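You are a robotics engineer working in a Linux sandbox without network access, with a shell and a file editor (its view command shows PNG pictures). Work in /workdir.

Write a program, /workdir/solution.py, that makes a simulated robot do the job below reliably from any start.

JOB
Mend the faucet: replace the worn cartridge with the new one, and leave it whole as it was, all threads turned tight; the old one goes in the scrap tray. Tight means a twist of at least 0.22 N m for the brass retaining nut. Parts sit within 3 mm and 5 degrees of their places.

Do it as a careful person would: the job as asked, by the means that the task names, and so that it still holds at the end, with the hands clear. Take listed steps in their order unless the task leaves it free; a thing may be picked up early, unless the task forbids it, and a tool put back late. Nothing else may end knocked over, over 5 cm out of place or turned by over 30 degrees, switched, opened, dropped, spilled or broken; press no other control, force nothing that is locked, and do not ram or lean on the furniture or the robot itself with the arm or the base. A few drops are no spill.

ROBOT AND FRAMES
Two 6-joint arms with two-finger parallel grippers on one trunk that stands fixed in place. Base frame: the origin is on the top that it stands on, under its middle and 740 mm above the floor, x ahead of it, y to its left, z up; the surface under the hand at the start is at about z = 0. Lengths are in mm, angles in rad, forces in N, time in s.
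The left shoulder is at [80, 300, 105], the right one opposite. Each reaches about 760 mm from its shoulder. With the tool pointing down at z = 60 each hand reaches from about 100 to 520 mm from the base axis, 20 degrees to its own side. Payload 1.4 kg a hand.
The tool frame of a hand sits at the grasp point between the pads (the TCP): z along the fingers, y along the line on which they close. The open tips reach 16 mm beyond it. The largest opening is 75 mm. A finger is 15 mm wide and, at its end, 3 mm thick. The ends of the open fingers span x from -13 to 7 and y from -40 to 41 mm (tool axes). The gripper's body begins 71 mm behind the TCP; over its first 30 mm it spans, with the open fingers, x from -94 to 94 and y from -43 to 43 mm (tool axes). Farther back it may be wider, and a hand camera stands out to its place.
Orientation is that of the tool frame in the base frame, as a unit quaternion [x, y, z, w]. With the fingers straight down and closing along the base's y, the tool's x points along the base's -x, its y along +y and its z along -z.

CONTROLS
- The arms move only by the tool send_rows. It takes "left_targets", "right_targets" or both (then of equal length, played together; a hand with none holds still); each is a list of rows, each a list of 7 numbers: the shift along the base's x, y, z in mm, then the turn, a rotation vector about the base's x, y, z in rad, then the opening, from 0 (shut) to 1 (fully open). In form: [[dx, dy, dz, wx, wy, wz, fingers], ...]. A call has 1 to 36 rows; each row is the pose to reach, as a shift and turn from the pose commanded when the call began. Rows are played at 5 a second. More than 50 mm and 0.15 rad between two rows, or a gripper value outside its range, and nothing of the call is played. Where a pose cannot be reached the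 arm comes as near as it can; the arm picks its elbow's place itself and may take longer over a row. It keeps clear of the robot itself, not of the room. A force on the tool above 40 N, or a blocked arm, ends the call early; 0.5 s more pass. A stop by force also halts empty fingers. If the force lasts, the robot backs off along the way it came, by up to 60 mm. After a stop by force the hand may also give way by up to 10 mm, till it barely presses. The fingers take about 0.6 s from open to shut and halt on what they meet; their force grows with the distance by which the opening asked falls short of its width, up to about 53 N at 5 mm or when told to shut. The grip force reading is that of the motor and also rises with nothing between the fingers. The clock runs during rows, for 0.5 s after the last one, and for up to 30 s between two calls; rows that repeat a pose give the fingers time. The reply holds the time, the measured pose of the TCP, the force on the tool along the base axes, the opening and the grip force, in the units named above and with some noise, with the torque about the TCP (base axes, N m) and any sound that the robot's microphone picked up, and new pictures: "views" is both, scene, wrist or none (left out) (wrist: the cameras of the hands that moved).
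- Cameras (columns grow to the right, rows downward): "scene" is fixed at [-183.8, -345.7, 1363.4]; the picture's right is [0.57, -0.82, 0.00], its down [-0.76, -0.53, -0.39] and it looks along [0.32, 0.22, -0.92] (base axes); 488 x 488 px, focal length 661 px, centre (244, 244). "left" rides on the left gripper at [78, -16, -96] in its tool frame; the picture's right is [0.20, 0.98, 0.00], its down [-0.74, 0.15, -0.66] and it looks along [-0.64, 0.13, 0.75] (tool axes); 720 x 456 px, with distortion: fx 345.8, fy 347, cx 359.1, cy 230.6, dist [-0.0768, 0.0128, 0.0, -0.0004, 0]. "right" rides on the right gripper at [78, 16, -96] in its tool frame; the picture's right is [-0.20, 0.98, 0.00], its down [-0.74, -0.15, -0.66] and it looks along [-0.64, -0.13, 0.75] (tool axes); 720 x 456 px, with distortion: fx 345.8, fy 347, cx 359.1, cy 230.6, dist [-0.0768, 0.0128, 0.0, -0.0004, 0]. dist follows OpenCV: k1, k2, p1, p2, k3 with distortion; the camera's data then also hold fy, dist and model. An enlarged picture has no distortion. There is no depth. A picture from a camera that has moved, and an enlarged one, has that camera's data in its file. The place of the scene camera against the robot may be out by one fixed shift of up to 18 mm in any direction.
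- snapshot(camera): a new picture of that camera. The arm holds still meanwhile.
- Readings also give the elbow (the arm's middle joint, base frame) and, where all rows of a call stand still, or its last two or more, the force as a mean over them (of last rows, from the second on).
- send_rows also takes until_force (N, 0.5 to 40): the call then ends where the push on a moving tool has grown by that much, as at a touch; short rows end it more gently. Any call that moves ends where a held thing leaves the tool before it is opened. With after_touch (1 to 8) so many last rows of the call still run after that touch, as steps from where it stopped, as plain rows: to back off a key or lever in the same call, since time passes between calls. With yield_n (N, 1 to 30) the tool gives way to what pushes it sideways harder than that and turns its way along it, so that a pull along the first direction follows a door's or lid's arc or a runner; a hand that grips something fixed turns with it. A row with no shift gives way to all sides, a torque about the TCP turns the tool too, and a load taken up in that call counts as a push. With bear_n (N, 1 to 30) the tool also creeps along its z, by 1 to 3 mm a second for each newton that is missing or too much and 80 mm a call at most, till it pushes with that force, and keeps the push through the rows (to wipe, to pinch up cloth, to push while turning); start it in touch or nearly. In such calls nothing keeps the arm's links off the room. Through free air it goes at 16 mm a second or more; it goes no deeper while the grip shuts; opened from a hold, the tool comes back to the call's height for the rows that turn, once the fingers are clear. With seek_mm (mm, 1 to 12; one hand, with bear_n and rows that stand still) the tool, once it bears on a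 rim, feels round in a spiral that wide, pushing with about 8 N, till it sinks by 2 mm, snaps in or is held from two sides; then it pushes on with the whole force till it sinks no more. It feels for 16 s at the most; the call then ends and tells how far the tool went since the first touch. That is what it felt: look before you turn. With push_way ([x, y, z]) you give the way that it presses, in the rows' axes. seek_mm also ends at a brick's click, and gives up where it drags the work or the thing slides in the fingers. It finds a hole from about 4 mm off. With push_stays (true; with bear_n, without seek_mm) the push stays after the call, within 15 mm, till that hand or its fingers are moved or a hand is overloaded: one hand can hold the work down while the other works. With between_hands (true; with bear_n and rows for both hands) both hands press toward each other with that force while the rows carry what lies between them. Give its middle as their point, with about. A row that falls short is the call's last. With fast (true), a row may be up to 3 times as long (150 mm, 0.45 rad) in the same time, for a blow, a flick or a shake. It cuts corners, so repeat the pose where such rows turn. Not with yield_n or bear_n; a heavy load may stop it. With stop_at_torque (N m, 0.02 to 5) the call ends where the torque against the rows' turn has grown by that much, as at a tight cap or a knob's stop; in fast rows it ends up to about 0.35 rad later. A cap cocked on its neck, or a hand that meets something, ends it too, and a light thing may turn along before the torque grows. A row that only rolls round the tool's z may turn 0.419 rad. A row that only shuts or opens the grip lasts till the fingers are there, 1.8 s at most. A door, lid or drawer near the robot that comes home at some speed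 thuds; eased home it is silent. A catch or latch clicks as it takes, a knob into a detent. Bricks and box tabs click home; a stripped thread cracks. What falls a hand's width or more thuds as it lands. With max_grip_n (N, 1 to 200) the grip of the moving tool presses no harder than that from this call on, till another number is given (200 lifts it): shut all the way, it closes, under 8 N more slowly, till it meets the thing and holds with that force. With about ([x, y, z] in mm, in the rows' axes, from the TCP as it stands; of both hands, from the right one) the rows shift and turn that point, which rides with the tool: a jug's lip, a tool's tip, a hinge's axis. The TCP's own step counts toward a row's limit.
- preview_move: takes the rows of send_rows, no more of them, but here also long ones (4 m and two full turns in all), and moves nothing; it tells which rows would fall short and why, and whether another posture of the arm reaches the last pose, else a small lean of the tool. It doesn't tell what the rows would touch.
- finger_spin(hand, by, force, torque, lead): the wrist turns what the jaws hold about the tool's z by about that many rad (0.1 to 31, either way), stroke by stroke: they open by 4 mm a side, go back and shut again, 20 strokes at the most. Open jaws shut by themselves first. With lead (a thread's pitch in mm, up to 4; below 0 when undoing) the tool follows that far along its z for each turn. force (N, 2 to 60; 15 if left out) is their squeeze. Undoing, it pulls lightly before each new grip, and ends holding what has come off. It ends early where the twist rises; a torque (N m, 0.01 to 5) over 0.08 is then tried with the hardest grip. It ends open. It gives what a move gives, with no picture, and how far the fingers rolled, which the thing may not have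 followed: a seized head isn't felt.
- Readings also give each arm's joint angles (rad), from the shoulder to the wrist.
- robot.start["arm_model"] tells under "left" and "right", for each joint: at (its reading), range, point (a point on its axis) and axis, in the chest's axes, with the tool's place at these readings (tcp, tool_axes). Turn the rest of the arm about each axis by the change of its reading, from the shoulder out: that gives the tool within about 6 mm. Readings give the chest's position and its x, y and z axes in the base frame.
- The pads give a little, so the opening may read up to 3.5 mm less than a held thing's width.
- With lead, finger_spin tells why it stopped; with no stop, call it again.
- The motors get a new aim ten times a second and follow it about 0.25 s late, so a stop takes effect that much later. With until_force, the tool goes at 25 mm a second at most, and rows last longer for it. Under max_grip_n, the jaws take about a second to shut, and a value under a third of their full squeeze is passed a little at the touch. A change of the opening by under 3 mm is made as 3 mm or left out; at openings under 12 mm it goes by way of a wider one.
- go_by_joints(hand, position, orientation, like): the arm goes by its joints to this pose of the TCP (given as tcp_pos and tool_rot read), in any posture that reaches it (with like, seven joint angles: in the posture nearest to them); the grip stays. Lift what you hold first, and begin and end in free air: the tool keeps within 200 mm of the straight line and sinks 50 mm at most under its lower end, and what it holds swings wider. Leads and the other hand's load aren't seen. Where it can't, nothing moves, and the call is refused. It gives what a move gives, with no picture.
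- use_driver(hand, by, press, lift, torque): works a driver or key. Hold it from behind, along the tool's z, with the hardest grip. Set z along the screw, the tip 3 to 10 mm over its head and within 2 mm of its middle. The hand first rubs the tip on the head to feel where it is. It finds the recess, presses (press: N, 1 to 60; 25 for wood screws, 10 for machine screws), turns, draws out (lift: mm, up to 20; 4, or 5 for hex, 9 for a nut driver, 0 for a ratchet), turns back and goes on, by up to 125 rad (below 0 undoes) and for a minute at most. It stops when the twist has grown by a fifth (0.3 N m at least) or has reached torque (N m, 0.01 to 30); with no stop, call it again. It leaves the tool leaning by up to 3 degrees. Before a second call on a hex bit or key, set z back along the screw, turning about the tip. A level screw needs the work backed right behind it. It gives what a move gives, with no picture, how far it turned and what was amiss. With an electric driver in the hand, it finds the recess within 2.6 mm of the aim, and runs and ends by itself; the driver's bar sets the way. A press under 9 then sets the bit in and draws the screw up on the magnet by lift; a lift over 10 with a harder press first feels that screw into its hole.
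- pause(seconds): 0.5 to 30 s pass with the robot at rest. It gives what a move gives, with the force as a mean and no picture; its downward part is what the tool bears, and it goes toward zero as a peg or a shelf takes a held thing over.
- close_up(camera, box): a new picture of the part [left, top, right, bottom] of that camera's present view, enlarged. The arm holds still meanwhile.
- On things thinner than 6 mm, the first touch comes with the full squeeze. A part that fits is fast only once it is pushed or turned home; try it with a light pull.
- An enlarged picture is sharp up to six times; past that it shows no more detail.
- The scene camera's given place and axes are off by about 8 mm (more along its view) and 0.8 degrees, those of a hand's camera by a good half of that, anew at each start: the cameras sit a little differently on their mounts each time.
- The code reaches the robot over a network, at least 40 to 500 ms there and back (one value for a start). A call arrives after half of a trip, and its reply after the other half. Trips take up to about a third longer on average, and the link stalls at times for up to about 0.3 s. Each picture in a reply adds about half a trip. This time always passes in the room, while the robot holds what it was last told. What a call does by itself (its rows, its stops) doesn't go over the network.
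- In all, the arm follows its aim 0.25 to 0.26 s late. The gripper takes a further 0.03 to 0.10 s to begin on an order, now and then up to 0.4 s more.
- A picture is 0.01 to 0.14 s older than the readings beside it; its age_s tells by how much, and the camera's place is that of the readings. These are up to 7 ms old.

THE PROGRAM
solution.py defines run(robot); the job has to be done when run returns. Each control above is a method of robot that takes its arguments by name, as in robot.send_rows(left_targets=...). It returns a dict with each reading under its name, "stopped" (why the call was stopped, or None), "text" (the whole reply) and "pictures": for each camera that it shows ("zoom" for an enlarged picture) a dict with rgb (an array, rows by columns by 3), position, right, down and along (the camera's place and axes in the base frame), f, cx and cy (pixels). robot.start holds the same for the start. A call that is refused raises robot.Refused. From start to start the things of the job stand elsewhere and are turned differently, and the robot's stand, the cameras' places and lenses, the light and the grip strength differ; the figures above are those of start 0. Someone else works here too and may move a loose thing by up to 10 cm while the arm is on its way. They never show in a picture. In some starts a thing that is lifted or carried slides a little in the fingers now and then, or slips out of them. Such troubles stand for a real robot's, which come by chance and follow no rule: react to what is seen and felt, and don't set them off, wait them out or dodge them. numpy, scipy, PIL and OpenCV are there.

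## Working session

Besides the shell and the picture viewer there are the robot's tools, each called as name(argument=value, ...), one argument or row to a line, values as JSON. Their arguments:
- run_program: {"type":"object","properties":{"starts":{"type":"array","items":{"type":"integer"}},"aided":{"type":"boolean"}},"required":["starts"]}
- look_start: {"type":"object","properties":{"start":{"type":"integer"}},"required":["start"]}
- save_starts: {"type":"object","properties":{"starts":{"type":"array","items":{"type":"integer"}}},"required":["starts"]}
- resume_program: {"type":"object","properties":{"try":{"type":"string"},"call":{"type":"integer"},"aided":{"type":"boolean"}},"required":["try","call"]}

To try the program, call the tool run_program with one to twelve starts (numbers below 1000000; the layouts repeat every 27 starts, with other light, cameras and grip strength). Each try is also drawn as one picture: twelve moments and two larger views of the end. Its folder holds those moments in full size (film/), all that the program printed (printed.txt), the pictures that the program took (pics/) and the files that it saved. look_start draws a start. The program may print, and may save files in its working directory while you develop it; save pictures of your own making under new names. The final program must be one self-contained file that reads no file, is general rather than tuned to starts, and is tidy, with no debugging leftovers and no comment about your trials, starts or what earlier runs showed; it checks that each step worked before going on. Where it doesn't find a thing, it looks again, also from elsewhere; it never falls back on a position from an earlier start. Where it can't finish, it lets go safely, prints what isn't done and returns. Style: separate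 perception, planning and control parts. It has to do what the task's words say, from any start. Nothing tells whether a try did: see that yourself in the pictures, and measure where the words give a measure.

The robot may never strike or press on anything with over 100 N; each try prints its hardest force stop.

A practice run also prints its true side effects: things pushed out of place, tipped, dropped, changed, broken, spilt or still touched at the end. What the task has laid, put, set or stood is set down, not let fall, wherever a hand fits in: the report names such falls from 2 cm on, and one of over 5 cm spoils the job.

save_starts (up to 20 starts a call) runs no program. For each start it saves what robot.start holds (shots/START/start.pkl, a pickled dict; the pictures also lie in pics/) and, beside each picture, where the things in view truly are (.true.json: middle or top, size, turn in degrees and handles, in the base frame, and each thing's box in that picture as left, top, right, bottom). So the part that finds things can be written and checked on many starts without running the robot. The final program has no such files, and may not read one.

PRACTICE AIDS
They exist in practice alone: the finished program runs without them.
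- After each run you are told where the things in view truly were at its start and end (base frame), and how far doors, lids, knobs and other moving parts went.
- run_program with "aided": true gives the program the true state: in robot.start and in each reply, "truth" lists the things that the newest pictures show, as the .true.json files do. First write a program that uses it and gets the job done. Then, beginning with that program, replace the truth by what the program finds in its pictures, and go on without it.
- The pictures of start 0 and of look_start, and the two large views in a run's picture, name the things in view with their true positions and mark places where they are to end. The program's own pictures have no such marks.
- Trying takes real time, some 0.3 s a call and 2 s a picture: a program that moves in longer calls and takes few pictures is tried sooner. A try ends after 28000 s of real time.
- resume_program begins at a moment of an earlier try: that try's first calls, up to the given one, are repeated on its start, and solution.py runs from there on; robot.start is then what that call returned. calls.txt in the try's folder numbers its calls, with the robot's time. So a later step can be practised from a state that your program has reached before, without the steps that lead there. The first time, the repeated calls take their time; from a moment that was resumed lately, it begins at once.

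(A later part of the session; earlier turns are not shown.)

```bash
cd /workdir && cat src/h_job.py
```

```text
# ----------------------------------------------------------------------------
# Handling parts
# ----------------------------------------------------------------------------

class Jammed(Trouble):
    """A part does not go all the way onto the faucet."""


class Handler:
    """Takes, carries, fits and turns parts with one arm, checking each move by sight and feel."""

    HOVER = 50      # mm short of a grip from where the hand looks first

    def __init__(self, arm, world):
        self.arm, self.world = arm, world
        self.source = None      # where the held part was picked up

    def look_at(self, part):
        return self.world.see(part, self.arm.look(part.middle))

    def expect(self, part):
        """Look at a part that is in no hand. If it is not where it was thought to be, it counts as lost."""
        if part.carrier is self.world.faucet and part.lift:
            part.seat(self.world.faucet, *self.gauge(part))
        elif not self.look_at(part):
            self.world.lose(part)
            raise Trouble(f"the {part.name} is not where it was")

    def meet_faucet(self):
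        """Look at the faucet from several sides, to learn where the hand truly is."""
        seen = 0
        for roll in (0, 1.3, -1.3):
            top = place(raised(self.world.faucet.steady, 222))
            facing = self.arm.chain.outward(top) + roll
            pose = self.arm.chain.within_reach(hand_pose(top - 15 * heading(facing), facing))
            if self.arm.chain.margin(pose) > 0 and clearance(pose, obstacles_for(self.world)) > 25:
                self.arm.travel(pose)
                seen += self.world.see_faucet(self.arm.look(), rough=True)
        if not seen:
            self.world.faucet.lost = True
            raise Trouble("the faucet is not to be seen from close by")

    def suspects(self, part):
        """Points where a lost part may be, each with the sights from now and from the start that suggest it.
        The arm goes on from station to station as they are asked for."""
        arm, world = self.arm, self.world
        top = part.bulk_at(raised(world.faucet.pose, 12))
        if world.is_on_faucet(part.bulk):
            yield top, ()
        for station in sorted(arm.stations, key=lambda each: np.linalg.norm(each.middle - part.bulk)):
            arm.travel(station.tool)
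            sights = arm.look(), station
            yield from ((point, sights) for point in world.suspects(part, *sights)[:4])
        yield top, ()

    def inspect(self, part, point):
        """Look at a point from two sides for a lost part: (pose, share of outline found)."""
        arm, world, sights = self.arm, self.world, []
        for pose in viewpoints(world, arm.chain, place(arm.camera.mount), point, arm.stations, arm.reaches):
            arm.travel(pose)
            sights.append(arm.look(point, 75))
            if world.is_on_faucet(point):
                world.see_faucet(sights[-1])
        return world.identify(part, sights, point) if sights else (None, 0.0)

    def search(self, part):
        """Look for a lost part all round the arm: (pose, share of outline found)."""
        fits, inspected = [(None, 0.0)], []
        self.arm.open_to(75)
        for point, sights in self.suspects(part):
            if all(np.linalg.norm(point - each) > 22 for each in inspected):
                inspected.append(point)
                pose, share = self.inspect(part, point)
                if sights and share:
                    share += self.world.novelty(part, pose, *sights)
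                fits.append((pose, share))
                if share >= World.CLEAR:
                    break
        return best_of(fits)

    def look_for_tray(self):
        """Find the tray anew. Returns how far it is from where it was."""
        before = self.world.tray
        tray = None if before is None else find_tray([self.arm.overview(place(before))])
        tray = find_tray(self.arm.scan()) if tray is None else tray
        if tray is None:
            raise Trouble("the scrap tray is not to be seen")
        self.world.tray = tray
        return place(tray) - place(tray if before is None else before)

    def reach_for(self, part, tool, back=Z):
        """Bring the open fingers round a part, against the direction `back`.
        `tool()` gives their pose from the part as it is seen."""
        arm = self.arm
        arm.follow([shift(back * gap) @ tool() for gap in np.linspace(self.HOVER, 0, 7)[[0, 0, 1, 2, 3, 4, 5, 6]]])
        self.look_at(part)
        for tolerance in (1.3, 1.8, 2.5, 4):
            if np.linalg.norm(arm.miss(tool())) < tolerance:
                return
            arm.settle(tool())
        raise Trouble(f"the fingers do not get to the {part.name}")

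    def grasp(self, part, grip, back=Z):
        self.reach_for(part, lambda: part.pose @ grip.tool, back)
        if not self.arm.shut(grip.width, grip.leeway):
            raise Trouble(f"the fingers missed the {part.name}")

    def hold(self, part):
        """Note that the part now goes with the hand."""
        part.put(self.arm, part.pose)
        self.arm.pivot = place(part.local @ inverse(part.rest))

    def pick(self, part, grip):
        """Pick a part up. Returns False, having done nothing, if a look shows that this needs a new plan."""
        before = part.middle
        part.tried.append(part.pose @ grip.tool)
        self.arm.open_to(finger_room(part, grip, obstacles_for(self.world, part))[0])
        self.arm.travel(raised(part.pose @ grip.tool, self.HOVER))
        self.expect(part)
        cost = taking_strain(self.world, self.arm.chain, part, grip, SLACKS[-1] + 2)
        if np.linalg.norm(part.middle - before) > 25 or np.isinf(cost):
            return False
        try:
            self.grasp(part, grip)
        except Trouble:
            part.miss()
            raise
        part.tried, part.missed, part.fell = [], [], False
        self.lift_off(part)
        return True

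    def lift_off(self, part):
        """Draw a gripped part straight up, harder while it sticks."""
        arm, start, before = self.arm, self.arm.pose, (part.carrier, part.local)
        lift = part.gates[0] - part.lift if part.carrier is self.world.faucet else 40
        self.source = part.pose
        self.hold(part)
        for pull in (0, 8, 16, 24, 32):
            with suppress(Stopped):
                arm.slide(raised(start, lift + 4), push=pull)
            if arm.pose[2, 3] - start[2, 3] > lift - 5:
                return
        part.carrier, part.local = before
        raise Trouble(f"the {part.name} does not come off")

    def take_over(self, part, giver):
        """Take a part that has fallen over from the other hand, by its top."""
        arm, leaver, self.source = self.arm, self.arm, None
        if not (way := plan_hand_over(self.world, part, inverse(part.local), giver.arm.chain)):
            raise Trouble(f"the {part.name} cannot be handed over")
        pose, grip = way
        giver.arm.travel(pose @ inverse(part.local) @ shift(-90 * Z))
        giver.look_at(part)
        giver.arm.slide(pose @ inverse(part.local), step=15)
        arm.open_to(grip.width + PLAY)
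        try:
            arm.travel(part.pose @ grip.tool @ shift(-90 * Z))
            arm.slide(part.pose @ grip.tool @ shift(-self.HOVER * Z), step=12)
            if not self.look_at(part):
                raise Trouble(f"the {part.name} is not to be seen in the other hand")
            self.grasp(part, grip, back=part.pose[:3, 2])
            self.hold(part)
            leaver = giver.arm
        finally:
            leaver.back_off()
            leaver.retire()

    def set_down(self, part, goal):
        """Lower the held part till it is felt to stand, and let go of it."""
        arm = self.arm
        arm.travel(raised(goal @ inverse(part.local), 35))
        self.look_at(part)
        tool = goal @ inverse(part.local)
        for lift in range(5, -30, -6):
            arm.slide(raised(tool, lift), step=6 if lift > 0 else 3)
            if arm.pose[2, 3] - tool[2, 3] - lift > 3:
                break
        else:
            raise Trouble(f"the {part.name} finds nothing to stand on")
        part.put(self.world.table, shift(-arm.miss(tool)) @ goal)
        arm.release(arm.opening + PLAY)
        arm.slide(raised(arm.pose, self.HOVER), step=12)
        self.expect(part)

    def park(self, part):
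        """Set the held part down on bare table, or else back where it came from."""
        obstacles = obstacles_for(self.world, part)
        goals = free_places(self.world, self.arm.chain, part, part.rest)
        costs = [strain(self.arm.chain, goal @ inverse(part.local), obstacles) + 0.001 * rank
                 for rank, goal in enumerate(goals)]
        if np.isfinite(min(costs, default=np.inf)):
            self.set_down(part, goals[np.argmin(costs)])
        elif self.source is not None:
            self.set_down(part, self.source)
        else:
            raise Trouble(f"there is no room for the {part.name}")

    def line_up(self, part, yaw, lift, tolerance, nudge):
        """Bring the held part over its seat. Returns the tool's pose with the part right in the seat."""
        arm, world = self.arm, self.world
        for tries_left in range(4, -1, -1):
            top = carry(world.faucet.pose, Z * 120)
            sight = arm.look((top + part.middle) / 2, 40 + np.linalg.norm(top - part.middle) / 2)
            if not (world.see_faucet(sight) and world.see(part, sight)):
                raise Trouble(f"the {part.name} is not to be seen over the faucet")
            seated = shift(nudge) @ world.faucet.pose @ turn(Z * yaw) @ inverse(part.local)
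            wanted = arm.chain.within_reach(raised(seated, lift), arm.pivot)
            miss = np.linalg.norm(arm.miss(wanted)[:2])
            askew = gaps_between(arm.pose, wanted)[1]
            if (miss < tolerance and askew < 0.03) or not tries_left:
                return seated
            if miss > 6 or askew > 0.08:
                arm.slide(wanted)
            arm.settle(wanted)

    def fit(self, part, yaw):
        """Lower the held part onto the faucet as far as it goes by itself. Returns its lift and yaw there."""
        arm, faucet = self.arm, self.world.faucet
        arm.travel(raised(faucet.pose @ turn(Z * yaw) @ inverse(part.local), part.gates[0] + 8))
        arm.heard, stage, lifts = "", 0, [*part.gates, part.landing - 1.5]
        nudges = [size * heading(facing_of(arm.pose) + angle * DEG)
                  for size, angle in ((0, 0), (0, 0), (1.3, 0), (1.3, 180), (1.3, 90), (1.3, 270))]
        while nudges:
            last = stage == len(part.gates) - 1
            seated = self.line_up(part, yaw, lifts[stage], 0.7 if last else 1.5, nudges[0])
            arm.slide(raised(seated, lifts[stage + 1]), step=4)
            local = inverse(faucet.pose) @ part.pose
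            if local[2, 3] > lifts[stage + 1] + 5:
                nudges.pop(0)
                arm.slide(raised(seated, lifts[stage]))
            elif last:
                return local[2, 3], yaw_of(local)
            else:
                stage += 1
        raise Jammed(f"the {part.name} does not go onto the faucet")

    def leave_on_faucet(self, part, lift=0.0, yaw=0.0):
        part.seat(self.world.faucet, lift, yaw)
        self.arm.release(part.width + PLAY)

    def press_home(self, part):
        arm = self.arm
        for push in (12, 20, 28, 36, 46):
            if "snap" in arm.heard:
                break
            with suppress(Stopped):
                arm.follow([arm.pose] * 2, -push, stride=10)
        if "snap" not in arm.heard:
            raise Trouble(f"the {part.name} does not snap home")

    def gauge(self, part):
        """Measure how a part sits on the faucet."""
        sight = self.arm.look(part.middle, 45)
        if not self.world.see_faucet(sight):
            self.world.faucet.lost = True
            raise Trouble("the faucet is not where it was")
        return self.world.gauge(part, sight)

    def check_seat(self, part, facings):
        """Measure from several sides that a part is right down: from one side alone, a lean can hide a lift."""
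        lifts = []
        for facing in facings:
            self.arm.travel(raised(turning_pose(part, facing), self.HOVER / 2))
            lifts.append(self.gauge(part)[0])
        if np.mean(lifts) > 2:
            part.seat(self.world.faucet, part.landing)
            raise Trouble(f"the {part.name} is not down in its seat")
        part.seat(self.world.faucet)

    def stand_by(self, part):
        """Put the open fingers round a part on the faucet. Returns the facings that they can turn between."""
        arm, faucet = self.arm, self.world.faucet
        ends = turning_range(arm.chain, part, obstacles_for(self.world, part))
        arm.open_to(part.width + 18)
        arm.travel(raised(turning_pose(part, np.mean(ends)), self.HOVER))
        part.seat(faucet, *self.gauge(part))
        self.reach_for(part, lambda: turning_pose(part, np.mean(ends)))
        return ends

    def swing(self, part, facing, step=0.35, **options):
        """Turn the hand about the part's axis till it faces this way."""
        outward = self.arm.chain.outward(part.middle)
        start = outward + wrap(facing_of(self.arm.pose) - outward)
        facings = np.linspace(start, facing, int(abs(facing - start) / step) + 2)[1:]
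        self.arm.follow([turning_pose(part, each) for each in facings], fast=step > 0.14, **options)

    def stroke(self, part, first, last, pitch=0.0, **options):
        """Grip a part on the faucet as near facing `first` as it allows, and turn it to facing `last`.
        Returns whether a rise of the twist ended that early. The fingers stay shut."""
        arm, faucet, sense = self.arm, self.world.faucet, np.sign(last - first)
        first += sense * np.min(sense * (yaw_of(part.pose) + part.facings - first) % (2 * np.pi))
        self.swing(part, first)
        if not arm.shut(part.width):
            raise Trouble(f"the fingers missed the {part.name}")
        before = facing_of(arm.pose)
        try:
            self.swing(part, last, **options)
            return False
        except Stopped:
            return True
        finally:
            angle = (last - first) / 2 + wrap(facing_of(arm.pose) - before - (last - first) / 2)
            part.seat(faucet, max(part.lift + pitch * angle / (2 * np.pi), 0), yaw_of(part.local) + angle)

    def is_loose(self, part):
        """Whether the gripped part follows a light pull."""
        start = self.arm.pose
        self.arm.slide(raised(start, 10), step=4)
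        rise = self.arm.pose[2, 3] - start[2, 3]
        if rise > 6:
            part.seat(self.world.faucet, part.lift + rise, yaw_of(part.local))
        return rise > 6

    def wind(self, step, twist):
        """Turn on in small steps till the part resists with this twist. Returns whether it did."""
        arm = self.arm
        for _ in range(12):
            if not arm.roll(step):
                break
            if -np.sign(step) * arm.twist >= twist:
                return True
        return False

    def let_go(self):
        """Put down whatever is held and open the fingers. Such a part is to be looked for afresh."""
        for part in self.world.parts:
            if part.carrier is self.arm:
                part.fell = not self.arm.held_width
                if not part.fell:
                    self.park(part)
                part.put(None, part.pose)
        if not self.arm.fingers:
            self.arm.release(self.arm.opening + PLAY)


# ============================================================================
# The job
# ============================================================================

class Job:
    """The steps of the repair. Each can be begun again from whatever state a mishap leaves."""

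    PITCH = 1.5     # mm that the nut moves in a turn
    TIGHT = 0.6     # N m, well above what is asked for
    MOST_STROKES = 32
    MOST_MOVES = 8
    MOST_TRIES = 10

    def __init__(self, robot):
        self.arms = [Arm(robot, "right"), Arm(robot, "left")]
        self.world = World([arm.chain for arm in self.arms])
        self.hands = [Handler(arm, self.world) for arm in self.arms]

    def hands_near(self, point):
        return sorted(self.hands, key=lambda hand: np.linalg.norm(hand.arm.chain.base - point))

    def hand_at(self, point):
        """The handler of the arm nearest to the point, once the other arm is out of its way."""
        hand, other = self.hands_near(point)
        other.arm.retire()
        return hand

    def survey(self):
        sights = []
        for arm in sorted(self.arms, key=lambda each: each.retired):
            sights += arm.scan()
            arm.retire()
        self.world.spot_faucet(sights)
        for arm in self.arms[::-1]:
            self.hand_at(arm.chain.base).meet_faucet()
        self.world.map_table(sights)

    def find(self, part):
        """Search for a part if it is lost. Returns whether its place is known."""
        fits = []
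        for hand in self.hands_near(part.middle):
            if not part.carrier:
                fits.append(self.hand_at(hand.arm.chain.base).search(part))
                pose, share = best_of(fits)
                if share >= (World.CLEAR if len(fits) < len(self.hands) else World.SURE):
                    self.world.found(part, pose)
        return part.carrier is not None

    def require(self, part):
        if not self.find(part):
            raise Trouble(f"the {part.name} is not to be found")

    def plan(self, part, goals):
        """The next move with a part that the robot can make without meeting itself."""
        barred = []
        while move := plan_move(self.world, part, goals, barred):
            if self.hand_at(move.chain.base).arm.reaches(part.pose @ move.grip.tool):
                return move
            barred.append(move)
        self.world.lose(part)
        raise Trouble(f"the {part.name} is out of reach")

    def advance(self, part, goals=()):
        """Make one move with a part. If that leaves it in a hand on the way to one of the goals,
        returns the hand and the goal's number."""
        move = self.plan(part, goals)
        hand, other = self.hands_near(move.chain.base)
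        if not hand.pick(part, move.grip):
            return None
        for number, goal in enumerate(goals):
            if goal is move.goal:
                return hand, number
        if move.goal is None:
            other.take_over(part, hand)
            other.park(part)
        else:
            hand.set_down(part, move.goal)
        return None

    def fetch(self, part, goals):
        """Get a part into a hand that can bring it to one of the goals: (hand, number of the goal)."""
        self.require(part)
        for _ in range(self.MOST_MOVES):
            if held := self.advance(part, goals):
                return held
        raise Trouble(f"the {part.name} cannot be brought to its place")

    def put_aside(self, part):
        """See to it that a part stands upright, off the faucet."""
        self.require(part)
        for _ in range(self.MOST_MOVES):
            if tilt_of(part.pose) < 0.5 and not self.world.is_on_faucet(part.bulk):
                return
            self.advance(part)
        raise Trouble(f"the {part.name} cannot be put aside")

    def put_on(self, part, yaws):
        """Fetch a part and lower it onto the faucet: (the hand that still holds it, its lift, its yaw)."""
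        hand, number = self.fetch(part, turns_of(self.world.faucet.pose, yaws))
        return hand, *hand.fit(part, yaws[number])

    def lay_on(self, part):
        """See to it that a part sits on the faucet, however it is turned. Returns the hand to turn it with."""
        self.require(part)
        if part.carrier is not self.world.faucet:
            hand, lift, yaw = self.put_on(part, ALL_ROUND)
            hand.leave_on_faucet(part, lift, yaw)
        return self.hand_at(part.middle)

    def unscrew_nut(self):
        nut = self.world.nut
        self.require(nut)
        if nut.carrier is not self.world.faucet:
            return self.put_aside(nut)
        hand = self.hand_at(nut.middle)
        low, high = hand.stand_by(nut)
        for _ in range(self.MOST_STROKES):
            careful = dict(step=0.13, stop_at_torque=0.35) if nut.lift > nut.landing - 2 else {}
            caught = hand.stroke(nut, low, high, self.PITCH, **careful)
            if (caught or nut.lift > nut.landing - 1) and hand.is_loose(nut):
                hand.lift_off(nut)
                return hand.park(nut)
            hand.arm.release(nut.width + 18)
        raise Trouble("the nut does not come loose")

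    def take_out_worn_cartridge(self):
        """Should it get lost or out of reach on its way, the repair goes on and it is seen to at the end."""
        world, worn = self.world, self.world.worn
        if self.find(worn) and (worn.fell or not world.is_in_tray(worn.bulk)):
            if world.is_on_faucet(worn.bulk) or len(worn.missed) < 4:
                self.scrap_worn_cartridge()

    def scrap_worn_cartridge(self):
        world, worn = self.world, self.world.worn
        if world.tray is None:
            self.hand_at(self.arms[1].chain.base).look_for_tray()
        goals = turns_of(raised(world.tray, 4) @ worn.rest, ALL_ROUND)
        hand, number = self.fetch(worn, goals)
        goal = goals[number]
        for _ in range(3):
            way = hand.look_for_tray()
            goal = shift(way) @ goal
            if np.linalg.norm(way) < 35:
                break
        hand.set_down(worn, goal)

    def check_tray(self):
        world, worn = self.world, self.world.worn
        self.require(worn)
        if not world.is_in_tray(worn.bulk):
            self.scrap_worn_cartridge()
        hand = self.hand_at(place(world.tray))
        hand.look_for_tray()
        hand.expect(worn)
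        if not world.is_in_tray(worn.bulk):
            raise Trouble("the worn cartridge is not in the tray")

    def put_in_new_cartridge(self):
        """Lower the cartridge in, and turn it under a light push till its pins drop into their holes."""
        new = self.world.new
        hand = self.lay_on(new)
        low, high = hand.stand_by(new)
        for _ in range(6):
            hand.stroke(new, low, high, step=0.1, push=-5, stop_at_torque=0.2)
            new.seat(self.world.faucet, hand.gauge(new)[0], yaw_of(new.local))
            if new.lift < 2 and hand.wind(0.02, 0.2):
                hand.arm.relax()
                hand.arm.roll(-4 * DEG)     # to the middle of its play, where the lever fits on its stem
                hand.arm.release(new.width + PLAY)
                return hand.check_seat(new, np.linspace(high, low, 3))
            hand.arm.release(new.width + 18)
        raise Trouble("the new cartridge does not drop into its seat")

    def screw_nut_on(self):
        """Should the nut jam, the next try begins with the cartridge under it."""
        new = self.world.new
        if new.lift:
            self.unscrew_nut()
            self.put_in_new_cartridge()
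        try:
            self.tighten(self.world.nut)
        except Jammed:
            new.seat(self.world.faucet, new.landing)
            raise

    def tighten(self, nut):
        hand = self.lay_on(nut)
        low, high = hand.stand_by(nut)
        for _ in range(self.MOST_STROKES):
            caught = hand.stroke(nut, high, low, self.PITCH, step=0.13, push=-3, stop_at_torque=0.3)
            tight = caught and hand.wind(-0.03, self.TIGHT)
            hand.arm.release(nut.width + 18)
            if tight:
                nut.seat(self.world.faucet, *hand.gauge(nut))
                if nut.lift > 2:
                    raise Jammed("the nut is tight before it is home")
                return
        raise Trouble("the nut does not get tight")

    def snap_on(self, part):
        hand = self.put_on(part, [0.0])[0]
        hand.press_home(part)
        hand.leave_on_faucet(part)
        hand.arm.slide(raised(hand.arm.pose, 30), step=12)
        lift, yaw = hand.gauge(part)
        if lift > 2.5 or abs(yaw) > 4 * DEG:
            raise Trouble(f"the {part.name} does not sit right")

    def attempt(self, step):
        """Do a step. Whatever ends it early, begin it again with empty hands."""
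        for tries_left in reversed(range(self.MOST_TRIES)):
            try:
                for hand in self.hands:
                    hand.let_go()
                if self.world.faucet.lost:
                    self.survey()
                return step()
            except Exception as trouble:
                print(f"Trouble: {trouble}.")
                if not tries_left:
                    raise

    def steps(self):
        world = self.world
        return [("stand the new cartridge up", lambda: self.put_aside(world.new)),
                ("take the lever off", lambda: self.put_aside(world.lever)),
                ("take the dome off", lambda: self.put_aside(world.dome)),
                ("unscrew the nut", self.unscrew_nut),
                ("take the worn cartridge out", self.take_out_worn_cartridge),
                ("put the new cartridge in", self.put_in_new_cartridge),
                ("screw the nut on tight", self.screw_nut_on),
                ("put the dome on", lambda: self.snap_on(world.dome)),
                ("put the lever on", lambda: self.snap_on(world.lever)),
                ("see the worn cartridge in the tray", self.check_tray)]


def run(robot):
    job = Job(robot)
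    steps = job.steps()
    try:
        while steps:
            job.attempt(steps[0][1])
            print(f"Done: {steps.pop(0)[0]}.")
    except Exception as trouble:
        print(f"Stopped: {trouble}. Not done: {', '.join(name for name, _ in steps)}.")
    for hand in sorted(job.hands, key=lambda each: each.arm.retired):
        for action in (hand.let_go, hand.arm.retire):
            with suppress(Exception):
                action()
```

```bash
cd /workdir && cat src/e_chain.py src/g_arm.py
```

```text
# ============================================================================
# Planning: kinematics, calibration, grips, routes and parking places
# ============================================================================

class Chain:
    """An arm with a turning base, three pitch joints and a wrist that tilts and rolls.

    `offsets` are what the joints' true angles differ from their readings. The methods
    take and give readings, and poses of where the tool truly is.
    """

    def __init__(self, model, chest):
        used = [i for i, axis in enumerate(model["axis"]) if any(axis)]
        self.zero, self.limits, points, axes = (np.array(model[k])[used] for k in ("at", "range", "point", "axis"))
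        self.points, self.axes = carry(chest, points), unit(axes) @ chest[:3, :3].T
        self.tool = chest @ frame(model["tcp"], model["tool_axes"])
        self.offsets = np.zeros(6)
        self.limits[0], self.limits[2, 0] = (-1.55, 1.55), 0.5    # the arm stays ahead of the post, its elbow bent
        hanging = np.array([0, *self.zero[1:3], np.pi - self.zero[1:3].sum(), np.pi / 2, 0])
        self.zero, (self.points, self.axes, self.tool) = hanging, self.unfold(hanging)
        self.base = self.points[0] * (1, 1, 0)
        self.wrist = np.array([*self.points[5, :2], self.points[4, 2]])

    def unfold(self, angles):
        """Points and axes of the joints, and the tool's pose, at these true angles."""
        motion, points, axes = np.eye(4), [], []
        for point, axis, angle in zip(self.points, self.axes, angles - self.zero):
            points.append(carry(motion, point))
            axes.append(motion[:3, :3] @ axis)
            motion = motion @ turn(axis * angle, point)
        return np.array(points), np.array(axes), motion @ self.tool

    def fold(self, pose):
        """The true angles that put the tool at this pose; NaN where it is too far."""
        motion = pose @ inverse(self.tool)
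        out = carry(motion, self.wrist) - self.points[0]
        r = turn(-Z * bearing(out)) @ motion
        pitch, tilt, roll = np.arctan2(r[0, 2], r[2, 2]), -np.arcsin(r[1, 2]), np.arctan2(r[1, 0], r[1, 1])
        first, upper, fore, last = (complex(x, -z) for x, _, z in np.diff([*self.points[:4], self.wrist], axis=0))
        span = complex(np.hypot(*out[:2]), -out[2]) - first - last * np.exp(1j * pitch)
        cosine = (abs(span) ** 2 - abs(upper) ** 2 - abs(fore) ** 2) / (2 * abs(upper * fore))
        if abs(cosine) > 1:
            return np.full(6, np.nan)
        elbow = np.arccos(cosine) - np.angle(fore / upper)
        shoulder = np.angle(span / (upper + fore * np.exp(1j * elbow)))
        turns = [bearing(out), shoulder, elbow, wrap(pitch - shoulder - elbow), tilt, roll]
        return self.zero + turns * np.sign(self.axes.sum(1))

    def pose_at(self, joints):
        return self.unfold(joints + self.offsets)[2]

    def joints_for(self, pose):
        return self.fold(pose) - self.offsets

    def jacobian(self, joints, point):
        points, axes, _ = self.unfold(joints + self.offsets)
        return np.vstack([np.cross(axes, point - points).T, axes.T])

    def margin(self, pose):
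        """How far the joints stay from their limits at this pose."""
        joints = self.joints_for(pose)
        return np.nan_to_num(min(*(joints - self.limits[:, 0]), *(self.limits[:, 1] - joints)), nan=-1)

    def outward(self, point):
        return bearing(point - self.base)

    def within_reach(self, pose, pivot=(0, 0, 0)):
        """The pose, leaning outward about a point of the tool by as little as wrist and elbow need."""
        axis = heading(self.outward(carry(pose @ inverse(self.tool), self.wrist)) - np.pi / 2)
        for lean in np.arange(0, 1.2, 0.005):
            leaning = turn(axis * lean, carry(pose, pivot)) @ pose
            elbow, wrist = self.joints_for(leaning)[2:4]
            if elbow >= self.limits[2, 0] + 0.03 and wrist <= self.limits[3, 1] - 0.03:
                return leaning
        raise Trouble("a pose is out of reach")


def hand_pose(position, facing, lean=0.0):
    """The hand with its camera looking toward `facing` and its tips leaning that way by `lean`."""
    return shift(position) @ turn(Z * facing) @ turn(Y * (np.pi - lean))


def facing_of(tool):
    return bearing(tool[:3, 1]) - np.pi / 2


# ============================================================================
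# Control
# ============================================================================

class Stopped(Trouble):
    """The robot ended a move early."""


class Dropped(Trouble):
    """A held part left the fingers."""


class Arm:
    """One arm with its gripper and its camera.

    Its joints are soft and have friction, so each is aimed a little past where it is wanted.
    """

    FRICTION = np.array([4.8, 6, 9.5, 10, 7.5, 7.3]) * 1e-3     # rad by which a moving joint trails its aim,
    FRICTION_PER_MM = np.array([0, 0.021, 0, 0, 0, 0]) * 1e-3   # and more for each mm that the arm reaches out
    STIFFNESS = np.array([80, 80, 90, 10, 10, 8]) * 1e3     # N mm per rad
    SAG = np.array([0, 2.8, 2.8, 0, 0, 0]) * 1e-3               # rad by which a joint rests past its aim, as a rule

    def __init__(self, robot, side):
        self.robot, self.side, self.sense = robot, side, 1 if side == "left" else -1
        start = robot.start
        self.chain = Chain(start["arm_model"][side], frame(start["chest position"], start["chest axes"]))
        self.read(start)
        self.camera = HandCamera(self.chain, start["pictures"][side], self.pose)
        self.aim, self.aim_known, self.sag = self.joints, False, self.SAG
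        self.fingers, self.held_width, self.pivot = 1.0, 0.0, PAD
        self.heard, self.retired, self.stations = "", False, []

    def read(self, reply):
        axes = Rotation.from_quat(reply[f"{self.side}_tool_rot"]).as_matrix().T
        self.joints = self.chain.fold(frame(reply[f"{self.side}_tcp_pos"], axes))
        self.opening, self.twist = reply[f"{self.side}_opening"], reply[f"{self.side}_torque"][2]
        self.reply = reply

    @property
    def pose(self):
        return self.chain.pose_at(self.joints)

    def friction(self, pose):
        return self.FRICTION + self.FRICTION_PER_MM * np.linalg.norm((place(pose) - self.chain.base)[:2])

    def miss(self, pose):
        """The way from where the pivot is to where it would be at this pose."""
        return carry(pose, self.pivot) - carry(self.pose, self.pivot)

    def aims_between(self, first, last, stride, swing):
        """Aims from one to the other that lie no farther apart than a row may."""
        for count in range(1, 200):
            aims = np.linspace(first, last, count + 1)
            poses = [self.chain.unfold(aim)[2] for aim in aims]
            if all(np.all(gaps_between(a, b) <= (stride, swing)) for a, b in zip(poses, poses[1:])):
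                return list(aims[1:])
        raise Trouble("a move is out of reach")

    def aims_through(self, aims, stride, swing):
        aims = np.clip(aims, self.chain.limits[:, 0] + 0.004, self.chain.limits[:, 1] - 0.004)
        return [aim for a, b in zip([self.aim, *aims], aims) for aim in self.aims_between(a, b, stride, swing)]

    def rows_for(self, aims):
        origin = self.chain.unfold(self.aim)[2]
        return [[*difference(self.chain.unfold(aim)[2], origin).tolist(), self.fingers] for aim in aims]

    def reaches(self, pose):
        """Ask the robot whether this arm can travel to a pose without meeting its body or the other arm."""
        try:
            poses = [self.chain.within_reach(each, PAD) for each in route(self.chain, self.pose, pose)]
            rows = np.array(self.rows_for(self.aims_through([*map(self.chain.joints_for, poses)], 100, 0.4)))
        except Trouble:
            return False
        for before, vector in zip(rows[:, 3:6], rows[1:, 3:6]):
            if np.linalg.norm(vector - before) > np.pi:     # a long row turns the way that its vector runs
                vector -= 2 * np.pi * unit(vector)
        with suppress(self.robot.Refused):
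            return "would meet" not in self.robot.preview_move(**{f"{self.side}_targets": rows.tolist()})["text"]
        return True

    def play(self, aims, stride=46, **options):
        """Send joint aims as rows."""
        aims = self.aims_through(aims, stride, 0.42 if options.get("fast") else 0.14)
        for first in range(0, len(aims), 36):
            batch = aims[first:first + 36]
            self.read(self.robot.send_rows(**{f"{self.side}_targets": self.rows_for(batch)}, views="none", **options))
            self.heard += "".join(line for line in self.reply["text"].splitlines() if line.startswith("heard"))
            self.aim, self.retired = batch[-1], False
            stopped = self.reply["stopped"] or "out of reach" in self.reply["text"] and "a pose is out of reach"
            if stopped:
                self.aim, self.aim_known = self.joints, False
            if self.held_width and (self.opening < 4 or "left the tool" in str(stopped)):
                self.held_width = 0.0
                raise Dropped("a part slipped from the fingers")
            if stopped:
                raise Stopped(stopped)

    def follow(self, poses, push=0.0, **options):
        """Lead the tool through the poses, while it pushes upward with `push` newtons."""
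        aims, last, lead = [], self.joints, None
        for pose in poses:
            joints = self.chain.joints_for(self.chain.within_reach(pose, self.pivot))
            give = push * self.chain.jacobian(joints, carry(pose, self.pivot))[2] / self.STIFFNESS
            lead = np.clip(give / 1.5e-3, -1, 1) if lead is None else lead
            lead, last = np.clip(lead + (joints - last) / 1.5e-3, -1, 1), joints
            aims.append(joints - self.sag + give + lead * self.friction(pose))
        self.play(aims + aims[-1:], **options)

    def slide(self, pose, step=6.0, push=0.0):
        """Move in a straight line, by `step` mm a row."""
        start = self.pose
        way, angle = gaps_between(pose, start)
        count = int(max(way / step, angle / 0.1)) + 1
        self.follow([blend(start, pose, (k + 1) / count) for k in range(count)], push)

    def settle(self, pose):
        """Come to rest right at a pose close by: a dying tremble takes the friction out."""
        joints = self.chain.joints_for(self.chain.within_reach(pose, self.pivot))
        way = np.where(joints > self.joints, 1, -1) * self.friction(pose)
        self.play([joints - self.sag + size * way for size in np.repeat([1.6, -1.4, 1.2, -1, 0.8, -0.5, 0], 2)[:-1]])
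        slope, miss = self.chain.jacobian(joints, carry(pose, self.pivot))[:3], self.miss(pose)
        if np.linalg.norm(miss) < 5:
            self.sag = np.clip(self.sag - 0.7 * np.linalg.pinv(slope) @ np.clip(miss, -3, 3), -0.008, 0.008)
        else:
            self.sag = (self.sag + self.SAG) / 2

    def travel(self, pose):
        """Go to a pose by way of the free air above everything."""
        if not self.aim_known:
            self.follow(way_up(self.chain, self.pose))
            self.renew_aim()
        self.sag = (self.sag + self.SAG) / 2
        self.follow(route(self.chain, self.pose, pose), stride=32 if self.held_width else 46)

    def renew_aim(self):
        """After a stop the robot's aim is only roughly known: give it one outright."""
        aim = np.clip(self.aim, self.chain.limits[:, 0] + 0.05, self.chain.limits[:, 1] - 0.05)
        pose = self.chain.unfold(aim)[2]
        with suppress(self.robot.Refused):
            self.read(self.robot.go_by_joints(hand=self.side, position=place(pose).tolist(),
                                              orientation=Rotation.from_matrix(pose[:3, :3]).as_quat().tolist(),
                                              like=self.reply[f"{self.side}_joint angles"]))
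            self.aim, self.aim_known = aim, True

    def retire(self):
        """Wait out of the other arm's way. A stop of that arm resets this one's aim too."""
        if not self.retired:
            self.travel(hand_pose(self.chain.base + 240 * heading(0.5 * self.sense) + TRAVEL_HEIGHT * Z,
                                  0.5 * self.sense))
            self.retired, self.aim_known = True, False

    def roll(self, angle):
        """Turn the wrist's aim by a small angle, counterclockwise seen from above. Returns whether it could."""
        aim = self.aim + np.eye(6)[5] * angle * self.chain.axes[5, 2]
        if abs(aim[5]) > self.chain.limits[5, 1]:
            return False
        self.play([aim])
        return True

    def relax(self):
        self.play([self.joints - self.sag])

    def open_to(self, opening):
        """Set the opening that the next move goes to."""
        self.fingers, self.held_width, self.pivot = min(opening / 75, 1.0), 0.0, PAD

    def release(self, opening):
        self.relax()
        self.open_to(opening)
        self.play([self.aim])

    def back_off(self):
        """Open the fingers and draw them back along their length."""
        self.release(self.opening + PLAY)
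        self.slide(self.pose @ shift(-90 * Z), step=12)

    def shut(self, width, leeway=2.5):
        """Shut the fingers. Returns whether they hold something of this width."""
        self.fingers = 0.0
        self.play([self.aim])
        self.held_width = self.opening if abs(self.opening - width) < leeway else 0.0
        return self.held_width > 0

    def look(self, point=None, radius=55):
        """Take a wide picture, and a close one round the point."""
        picture = self.robot.snapshot(camera=self.side)["pictures"][self.side]
        sight = Sight(self.camera, picture, self.opening, loaded=self.held_width > 0)
        self.joints, view = sight.joints, sight.views[0]
        if point is not None and sight.shows(point):
            half = radius * view.pixels_per_mm(point)
            box = np.clip([view.project(point) - half, view.project(point) + half], 0, view.size)
            reply = self.robot.close_up(camera=self.side, box=box.ravel().tolist())
            sight.pictures.append(View(reply["pictures"]["zoom"]))
        return sight

    def scan(self):
        """Sights of all the table round the arm. The first ones are kept, and calibrate the camera."""
        if not self.stations:
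            self.slide(hand_pose(self.chain.base + (270, 0, 170), 0), step=40)
        sights = []
        for azimuth, swivel in self.sense * np.array(STATIONS) * DEG:
            self.travel(overview_pose(self.chain, azimuth, 240, swivel))
            sights.append(self.look())
        if not self.stations:
            self.camera.calibrate(sights)
            self.stations = sights
        return sights

    def overview(self, point):
        """A sight of the table that shows the point clear of the fingers."""
        out = np.clip(np.linalg.norm((point - self.chain.base)[:2]) + 70, 220, 400)
        azimuth = self.chain.outward(point) + self.sense * 40 / out
        self.travel(overview_pose(self.chain, azimuth, out, self.sense * np.pi / 2))
        return self.look()
```

```bash
cd /workdir && cat src/d_world.py src/c_models.py
```

```text
# ----------------------------------------------------------------------------
# Keeping track of where things are
# ----------------------------------------------------------------------------

class Part:
    """A part of the faucet, with what carries it: the faucet, the table, an arm, or None while it is lost.

    width    what the opening reads when the part is held
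    tips     the height in its own frame that the fingertips stay above
    facings  the ways that a hand may face to hold it
    waist    the height and the width at which it is held when it has fallen over
    handles  other points by which it can be shifted, each with the most that it is wide there
    gates    the lifts above its seat at which it is lined up before it goes lower
    landing  the lift at which it comes to rest before it is pressed or turned home
    rest     how it stands on the table
    falls    the turns in degrees about x and y with which it may lie on a level top,
    props    and those with which it may lean on something
    period   the turn in degrees about its z axis after which it looks the same
    wobble   how far it may be turned about its own axes from where it is thought to be
    tried    the poses of the hand that have failed to take it
    missed   the points at which it was thought to be but was not
    fell     whether it got to where it is by slipping from a hand
    """

    facings, handles, period = ALL_ROUND, [], 0
    falls, props = [(0, 0), (0, 90), (0, 180)], [(0, y) for y in (23, 45, 68, 113, 135, 158)]

    def __init__(self, name, colour, carrier):
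        self.name, self.colour, self.carrier, self.local = name, colour, carrier, HOME
        self.tried, self.missed, self.fell = [], [], False

    @property
    def pose(self):
        return self.carrier.pose @ self.local if self.carrier else self.local

    @property
    def middle(self):
        return carry(self.pose, middle_of(self.solids))

    @property
    def bulk(self):
        return self.bulk_at(self.pose)

    def bulk_at(self, pose):
        """The middle of the part's thickest piece."""
        return carry(pose, self.solids[0].middle)

    @property
    def lift(self):
        return self.local[2, 3]

    def put(self, carrier, pose):
        self.carrier, self.local = carrier, inverse(carrier.pose) @ pose if carrier else pose

    def miss(self):
        self.missed.append(self.bulk)
        self.put(None, self.pose)

    def seat(self, faucet, lift=0.0, yaw=0.0):
        self.carrier, self.local = faucet, raised(turn(Z * yaw), lift)

    def guesses(self, pose, spread):
        """The pose, and its turns about each axis that it may be well off about."""
        turns = [0.75 * sign * far * axis for far, axis in zip(spread[3:], HOME[:3, :3]) for sign in (1, -1)
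                 if far > 0.09]
        return [pose] + [pose @ turn(vector, middle_of(self.solids)) for vector in turns]

    def swivels(self):
        """The poses that the part takes when it is turned where it lies."""
        period = 360 if np.sin(tilt_of(self.pose)) > 0.1 else self.period
        return [turn(Z * yaw * DEG, self.bulk) @ self.pose for yaw in range(10, period, 10)]

    def stances(self, point, x, y):
        """The poses all round with the part's bulk at this point, turned by so many degrees about y and x."""
        yaws = np.arange(0, 360 if y % 180 else max(self.period, 1), 15) * DEG
        return [pose @ shift(-self.solids[0].middle)
                for pose in turns_of(shift(point) @ turn(X * x * DEG) @ turn(Y * y * DEG), yaws)]


class Lever(Part):
    solids, width, tips, waist, gates, landing = LEVER, 34.6, 147, (150, 34.6), (19,), 2
    facings, handles = np.add.outer((-90, 90), np.arange(-30, 31, 10)).ravel() * DEG, [((0, -70, 162), 28)]
    rest, period, wobble = turn(X * 11 * DEG, -18 * Y) @ shift(-144 * Z), 360, (0.05, 0.05, 0.15)
    falls = [(6, 0), (6, 90), (0, 180), (6, 270)]
    props = [*itertools.product((-25, 30), (0, 90, 180, 270)), *itertools.product([0], (40, 140, 220, 320))]


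class Dome(Part):
    solids, width, tips, waist, gates, landing = DOME, 48.4, 118.5, (122, 48.4), (48, 22), 1.5
    rest, wobble = shift(-115 * Z), (0.02, 0.02, 0.002)


class Nut(Part):
    solids, width, tips, waist, gates, landing = NUT, 31.4, 124.5, (116, 36.8), (52, 29), 6
    facings = np.arange(30, 360, 60) * DEG
    rest, period, wobble = shift(-111 * Z), 60, (0.02, 0.02, 0.45)


class Cartridge(Part):
    solids, width, tips, waist, gates, landing = CARTRIDGE, 22.7, 124.5, (101, 32.6), (52, 35), 4
    rest, falls, wobble = shift(-77 * Z), Part.falls[:2], (0.2, 0.2, 0.002)


class Table:
    """The table top, with the grid cells that are not free. It carries whatever lies loose."""

    pose, taken = HOME, None


class Faucet:
    """The faucet's pose: `pose` as the last sight showed it, and `steady` from a Kalman filter
    that also learns the joint offsets of the arms from all sights of it."""

    TOP = shift(Z * 130)
    NOISE = np.diag(np.square([1.5] * 3 + [0.008] * 3))

    def __init__(self, chains):
        self.chains, self.lost = chains, True
        self.pose = self.steady = self.covariance = None

    def restart(self, sight, seen):
        self.steady, self.lost = shift(place(seen) * (1, 1, 0)) @ turn(Z * yaw_of(seen)), False
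        self.covariance = np.diag(np.square([0.03] * 6 * len(self.chains) + [40, 40, 0.1]))
        self.update(sight, seen)

    def update(self, sight, seen):
        chain, before = sight.camera.chain, sight.tool
        first = 6 * self.chains.index(chain)
        slope = np.zeros((6, len(self.covariance)))
        slope[:, first:first + 6] = -chain.jacobian(sight.joints, place(seen @ self.TOP))
        slope[[0, 1, 5], [-3, -2, -1]] = 1
        self.covariance[-3:, -3:] += np.diag(np.square([0.3, 0.3, 0.002]))
        gain = self.covariance @ slope.T @ inverse(slope @ self.covariance @ slope.T + self.NOISE)
        step = gain @ difference(seen @ self.TOP, self.steady @ self.TOP)
        self.covariance -= gain @ slope @ self.covariance
        for each, change in zip(self.chains, step[:-3].reshape(-1, 6)):
            each.offsets += change
        self.steady = moved(self.steady, [*step[-3:-1], 0, 0, 0, step[-1]])
        self.pose = sight.tool @ inverse(before) @ seen


class World:
    """All that is known of the things on the table."""

    SURE = 0.45     # share of a thing's outline that has to be found
    CLEAR = 0.65    # share that leaves no doubt
    FLOOR = -8      # a part that seems to lie lower than this is mistaken

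    def __init__(self, chains):
        self.chains, self.faucet, self.table, self.tray = chains, Faucet(chains), Table(), None
        self.lever, self.dome = Lever("lever", CHROME, self.faucet), Dome("dome", CHROME, self.faucet)
        self.nut, self.worn = Nut("nut", BRASS, self.faucet), Cartridge("worn cartridge", BROWN, self.faucet)
        self.new = Cartridge("new cartridge", BLUE, None)
        self.parts = [self.lever, self.dome, self.nut, self.worn, self.new]

    def bodies(self, without=()):
        """The faucet and the parts as (solids, pose)."""
        parts = [(part.solids, part.pose) for part in self.parts if part.carrier and part not in without]
        return parts + ([] if self.faucet in without else [(FAUCET, self.faucet.pose)])

    def assembly(self):
        """The parts that are known to sit in their very places, and their solids with the faucet's."""
        home = [part for part in (self.lever, self.dome, self.worn, self.new)
                if part.carrier is self.faucet and np.allclose(part.local, HOME)]
        return home, sum((part.solids for part in home), FAUCET)

    def is_on_faucet(self, point):
        x, y, z = carry(inverse(self.faucet.pose), point)
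        return np.hypot(x, y) < 60 and z > 85

    def is_in_tray(self, point):
        return self.tray is not None and np.all(np.abs(carry(inverse(self.tray), point)) < (45, 65, 40))

    def is_free(self, point):
        """Whether the bulk of a part can be at this point."""
        gaps = [solid.distance(carry(inverse(pose), point)) for solids, pose in self.bodies() for solid in solids]
        return self.is_on_faucet(point) or (point[2] > self.FLOOR and min(gaps) > -4)

    def found(self, part, pose):
        """Note where a lost part has turned up: loose, or back in its place."""
        local = inverse(self.faucet.pose) @ pose
        x, y, z = part.bulk_at(local) - part.bulk_at(HOME)
        if np.hypot(x, y) < 6 and abs(z) < 14 and tilt_of(local) < 0.15:
            part.seat(self.faucet, max(z, 0.1), yaw_of(local))
        else:
            part.put(self.table, pose)

    def lose(self, part):
        """Note that a part is not where it was thought to be."""
        if part.carrier is self.faucet:
            self.faucet.lost = True
        else:
            part.miss()

    def spot_faucet(self, sights):
        pose, share, sight = find_faucet(sights, self.assembly()[1])
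        if share < self.SURE:
            raise Trouble("the faucet is not to be seen")
        self.faucet.restart(sight, pose)

    def map_table(self, sights):
        """Note the clutter and the tray, and about where the new cartridge is if that is not known."""
        self.table.taken, self.tray = clutter(sights), find_tray(sights)
        for spot in spots_in(np.any([coloured_cells(sight, BLUE) for sight in sights], 0))[:1]:
            if not self.new.carrier:
                self.new.put(None, shift(spot) @ self.new.rest)

    def see_faucet(self, sight, rough=False):
        """Correct the faucet's pose and the arm's joint offsets. Returns whether it was seen."""
        (home, solids), expected = self.assembly(), self.faucet.steady
        others = self.bodies(without=[self.faucet, *home])
        fit = HOME, 0.0
        if not rough:
            fit = sight.locate(solids, [expected], 8, 4, [3, 3, 2, 0.015, 0.015, 0.02], others)
        if fit[1] < self.SURE:
            tilts = itertools.product((-4, 0, 4), (-4, 0, 4), (-8, -4, 0, 4, 8))
            guesses = [turn(np.multiply(tilt, DEG), place(expected @ Faucet.TOP)) @ expected for tilt in tilts]
            fit = sight.locate(solids, guesses, 36, 24, ROUGH, others, tries=6)
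        if fit[1] >= self.SURE:
            self.faucet.update(sight, fit[0])
        return fit[1] >= self.SURE

    def see(self, part, sight):
        """Correct a part's pose. Returns whether it was seen about where it was thought to be."""
        if part.carrier is self.faucet:
            return self.see_faucet(sight)
        fit, swivels, others = (HOME, 0.0), [], self.bodies(without=[part])
        if part.carrier is self.table:
            spread, swivels = [20, 20, 5, *part.wobble], part.swivels()
            fit = sight.locate(part.solids, part.guesses(part.pose, spread), 30, 8, spread, others)
        elif part.carrier.camera is sight.camera:
            spread = [2.5, 2.5, 2.5, 0.1, 0.1, min(part.wobble[2], 0.08)]
            fit = sight.locate(part.solids, part.guesses(part.pose, spread), 10, 8, spread, others)
        if fit[1] < self.CLEAR:
            spread = [20, 20, 12, 0.25, 0.25, part.wobble[2]]
            guesses = part.guesses(part.pose, spread) + swivels
            wider = sight.locate(part.solids, guesses, 30, 20, spread, others, tries=5)
            fit = wider if wider[1] > fit[1] + 0.04 else fit
        if seen := fit[1] >= self.SURE and part.bulk_at(fit[0])[2] > self.FLOOR:
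            part.put(part.carrier, fit[0])
        return seen

    def gauge(self, part, sight):
        """How high a part on the faucet sits above its seat, and how it is turned there."""
        spread = [0.1, 0.1, 4, 0.005, 0.005, part.wobble[2]]
        level = self.faucet.pose @ turn(Z * yaw_of(part.local))
        guesses = [guess for lift in (0, 3, 6) for guess in part.guesses(raised(level, lift), spread)]
        pose, share = sight.locate(part.solids, guesses, 0, 0, spread, self.bodies(without=[part]))
        if share < 0.7 * self.SURE:
            part.miss()
            raise Trouble(f"the {part.name} is not to be seen on the faucet")
        local = inverse(self.faucet.pose) @ pose
        return local[2, 3], yaw_of(local)

    def suspects(self, part, sight, earlier):
        """Points in a sight where a lost part may be, those nearest to where it was first."""
        view, cells = sight.views[0], coloured_cells(sight, part.colour) & (GRID[..., 0] < 500)
        if part is not self.new:
            cells &= changed_cells(sight, earlier)
        known = [*self.bodies(without=[self.faucet]), ([BODY, SPOUT], self.faucet.pose)]
        cells[cells] = ~hidden_by(known, GRID[cells], view.eye)
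        points = []
        for pixel in map(view.project, spots_in(cells)):
            on_slab = SLAB.distance(carry(inverse(self.faucet.pose), view.at_height(pixel, 30) - Z)) < 0
            points.append(view.at_height(pixel, 18 + 30 * on_slab))
        return sorted(points, key=lambda point: np.linalg.norm(point - part.bulk))

    def identify(self, part, sights, point):
        """The likeliest pose of a lost part near a point, as two sights show it: (pose, share of outline found)."""
        spread, others, fits = [15, 15, 15, 0.15, 0.15, part.wobble[2]], self.bodies(), [(None, 0.0)]
        for ways, doubt in ((part.falls, 0.0), (part.props, 0.04)):
            for way, (first, second) in itertools.product(ways, (sights, sights[::-1])):
                fit = first.locate(part.solids, part.stances(point, *way), 28, 20, spread, others, tries=2)
                check = second.locate(part.solids, fit[:1], 10, 10, spread, others)
                colour = max(sight.colour_share(part.colour, part.solids, fit[0], others) for sight in sights)
                bulk = part.bulk_at(pose := best_of([fit, check])[0])
                if colour > 0.3 and self.is_free(bulk) and any(sight.shows(bulk) for sight in sights):
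                    misses = min(sum(np.linalg.norm(bulk - each) < 15 for each in part.missed), 3)
                    fits.append((pose, (fit[1] + check[1]) / 2 - doubt - 0.05 * misses))
            if best_of(fits)[1] > self.CLEAR + 0.05:
                break
        return best_of(fits)

    def novelty(self, part, pose, sight, earlier):
        """What it adds to a fit's share that its outline shows in a sight, and not in an earlier one from there."""
        now, then = (each.locate(part.solids, [pose], 10, 8, [8] * 3 + [0.05] * 3, self.bodies())[1]
                     for each in (sight, earlier))
        return np.clip(0.4 * (now - then - 0.15), 0, 0.1)


# The faucet and its parts, each in the frame of the whole faucet: the origin is on the
# table under the body, the spout points along -x and the lever along -y.

def rod(a, b, radius, spacing=3.0):
    axis = np.subtract(b, a)
    length = np.linalg.norm(axis)
    return Lathe([(0, 0), (radius, 0), (radius, length), (0, length)],
                 shift(a) @ turn(turn_between(Z, axis)), spacing)


def spot(x, y, z, radius):
    return Lathe([(0, -0.4), (radius, -0.4), (radius, 0, True), (0, 0)], shift([x, y, z]), 1.0)


def arc(centre, radii, first, last, count=10):
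    angles = np.linspace(first, last, count) * DEG
    return [tuple(np.add(centre, np.multiply(radii, (np.cos(a), np.sin(a))))) for a in angles]


SLAB = Block.prism(rectangle(240, 180, middle=(-70, 40)), 0.5, 30, spacing=4.0)
BODY = Lathe([(0, 30), (31.15, 30), (31.15, 35, True), (24.4, 40.1, True), (24.4, 115.5, True), (21.4, 115, True),
              (21.35, 120.9, True), (19.3, 121.5, True), (19.5, 111), (17.5, 110), (17.5, 81), (0, 81)])
SPOUT = rod((-22, 0, 53.8), (-160, 0, 115.1), 10.6)
NOZZLE = Block([(x, y, z) for x in (-190, -160) for y in (-11, 11) for z in (85, 127)])
FAUCET = [SLAB, BODY, SPOUT]
TRAY = [Block.prism(rectangle(width, length, middle=np.multiply(side, middle)), 0, 30)
        for width, length, middle in ((4, 150, (53, 0)), (110, 4, (0, 73))) for side in (1, -1)]
POLE = rod((0, 0, 0), (0, 0, 500), 38)          # the robot's own post
PEDESTAL = rod((0, 0, 0), (0, 0, 150), 64)      # the foot of an arm

CARTRIDGE = [Lathe([(0, 81), (16, 81), (17.4, 84.2, True), (17.4, 112.1, True), (12, 113.4, True),
                    (11.75, 132.8, True), (10.9, 134.1, True), (0, 134.1)], spacing=1.5),
             rod(Z * 134.1, Z * 155.4, 5.6)]

HEXAGON = [18.5 * heading(a)[:2] for a in np.arange(30, 360, 60) * DEG]
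NUT = [Lathe([(12.4, 111, True), (18.2, 111), (19.1, 111.8, True), (19.2, 121.3, True), (12.5, 121.3)], spacing=1.5),
       Block.prism(HEXAGON, 121.3, 133.25, spacing=1.5), spot(0, 0, 133.35, 12.4)]

DOME = [Lathe([(22.6, 115, True), (24.9, 115, True), *arc((13.8, 129.5), (11.1, 13.15), 0, 90, 30),
               (8.4, 142.65, True), (8.4, 140), (21, 131.2, True)], spacing=1.5)]

ARM_SECTION = [(8.1, 162.7), (5, 165.95), (-5, 165.95), (-8.1, 162.7), (-5, 157.5), (5, 157.5)]
LEVER_ARM = Block.between(*([(x, y, z) for x, z in ARM_SECTION] for y in (-14, -85)), spacing=3.0)
LEVER = [Lathe([(0, 144), (16.2, 144, True), (18, 145.8, True), (18, 162.75, True), (14.9, 167, True), (0, 167)],
               spacing=1.5), LEVER_ARM, spot(-5, 0, 167, 2.9), spot(5, 0, 167, 2.9)]

HOUSING = Block.prism(rectangle(120, 120, middle=(-32, 0)), -101, -71)     # the gripper's body, in the tool frame


def fingers(opening):
    """Both fingers in the tool frame."""
    corners = np.array([(6.5, 0, 15), (6.3, 3.4, 15.1), (6.8, 7.8, -11.6), (7.1, 22.9, -48.4), (-6.7, 0.3, 14.9),
                        (-56, 2.9, -41.5), (9.8, 3.8, -62), (-6.7, 3.4, 14.9), (-66, 24, -62), (8, 25, -62),
                        (-66, 4, -62), (-28, 7.8, -11.6), (8, 1.5, -11.6), (-29, 1.5, -11.6)])
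    solids = []
    for side in (1, -1):
        c = (corners + Y * opening / 2) * (1, side, 1)
        solids.append(Block(c[[0, 1, 2, 4, 7, 11, 12, 13]], [c[[1, 2]], c[[0, 4]], c[[0, 6]]], spacing=1.5))
        solids.append(Block(c[[2, 3, 5, 6, 8, 9, 10, 11, 12, 13]], [c[[2, 3]], c[[4, 5]]], spacing=1.5))
    return solids
```

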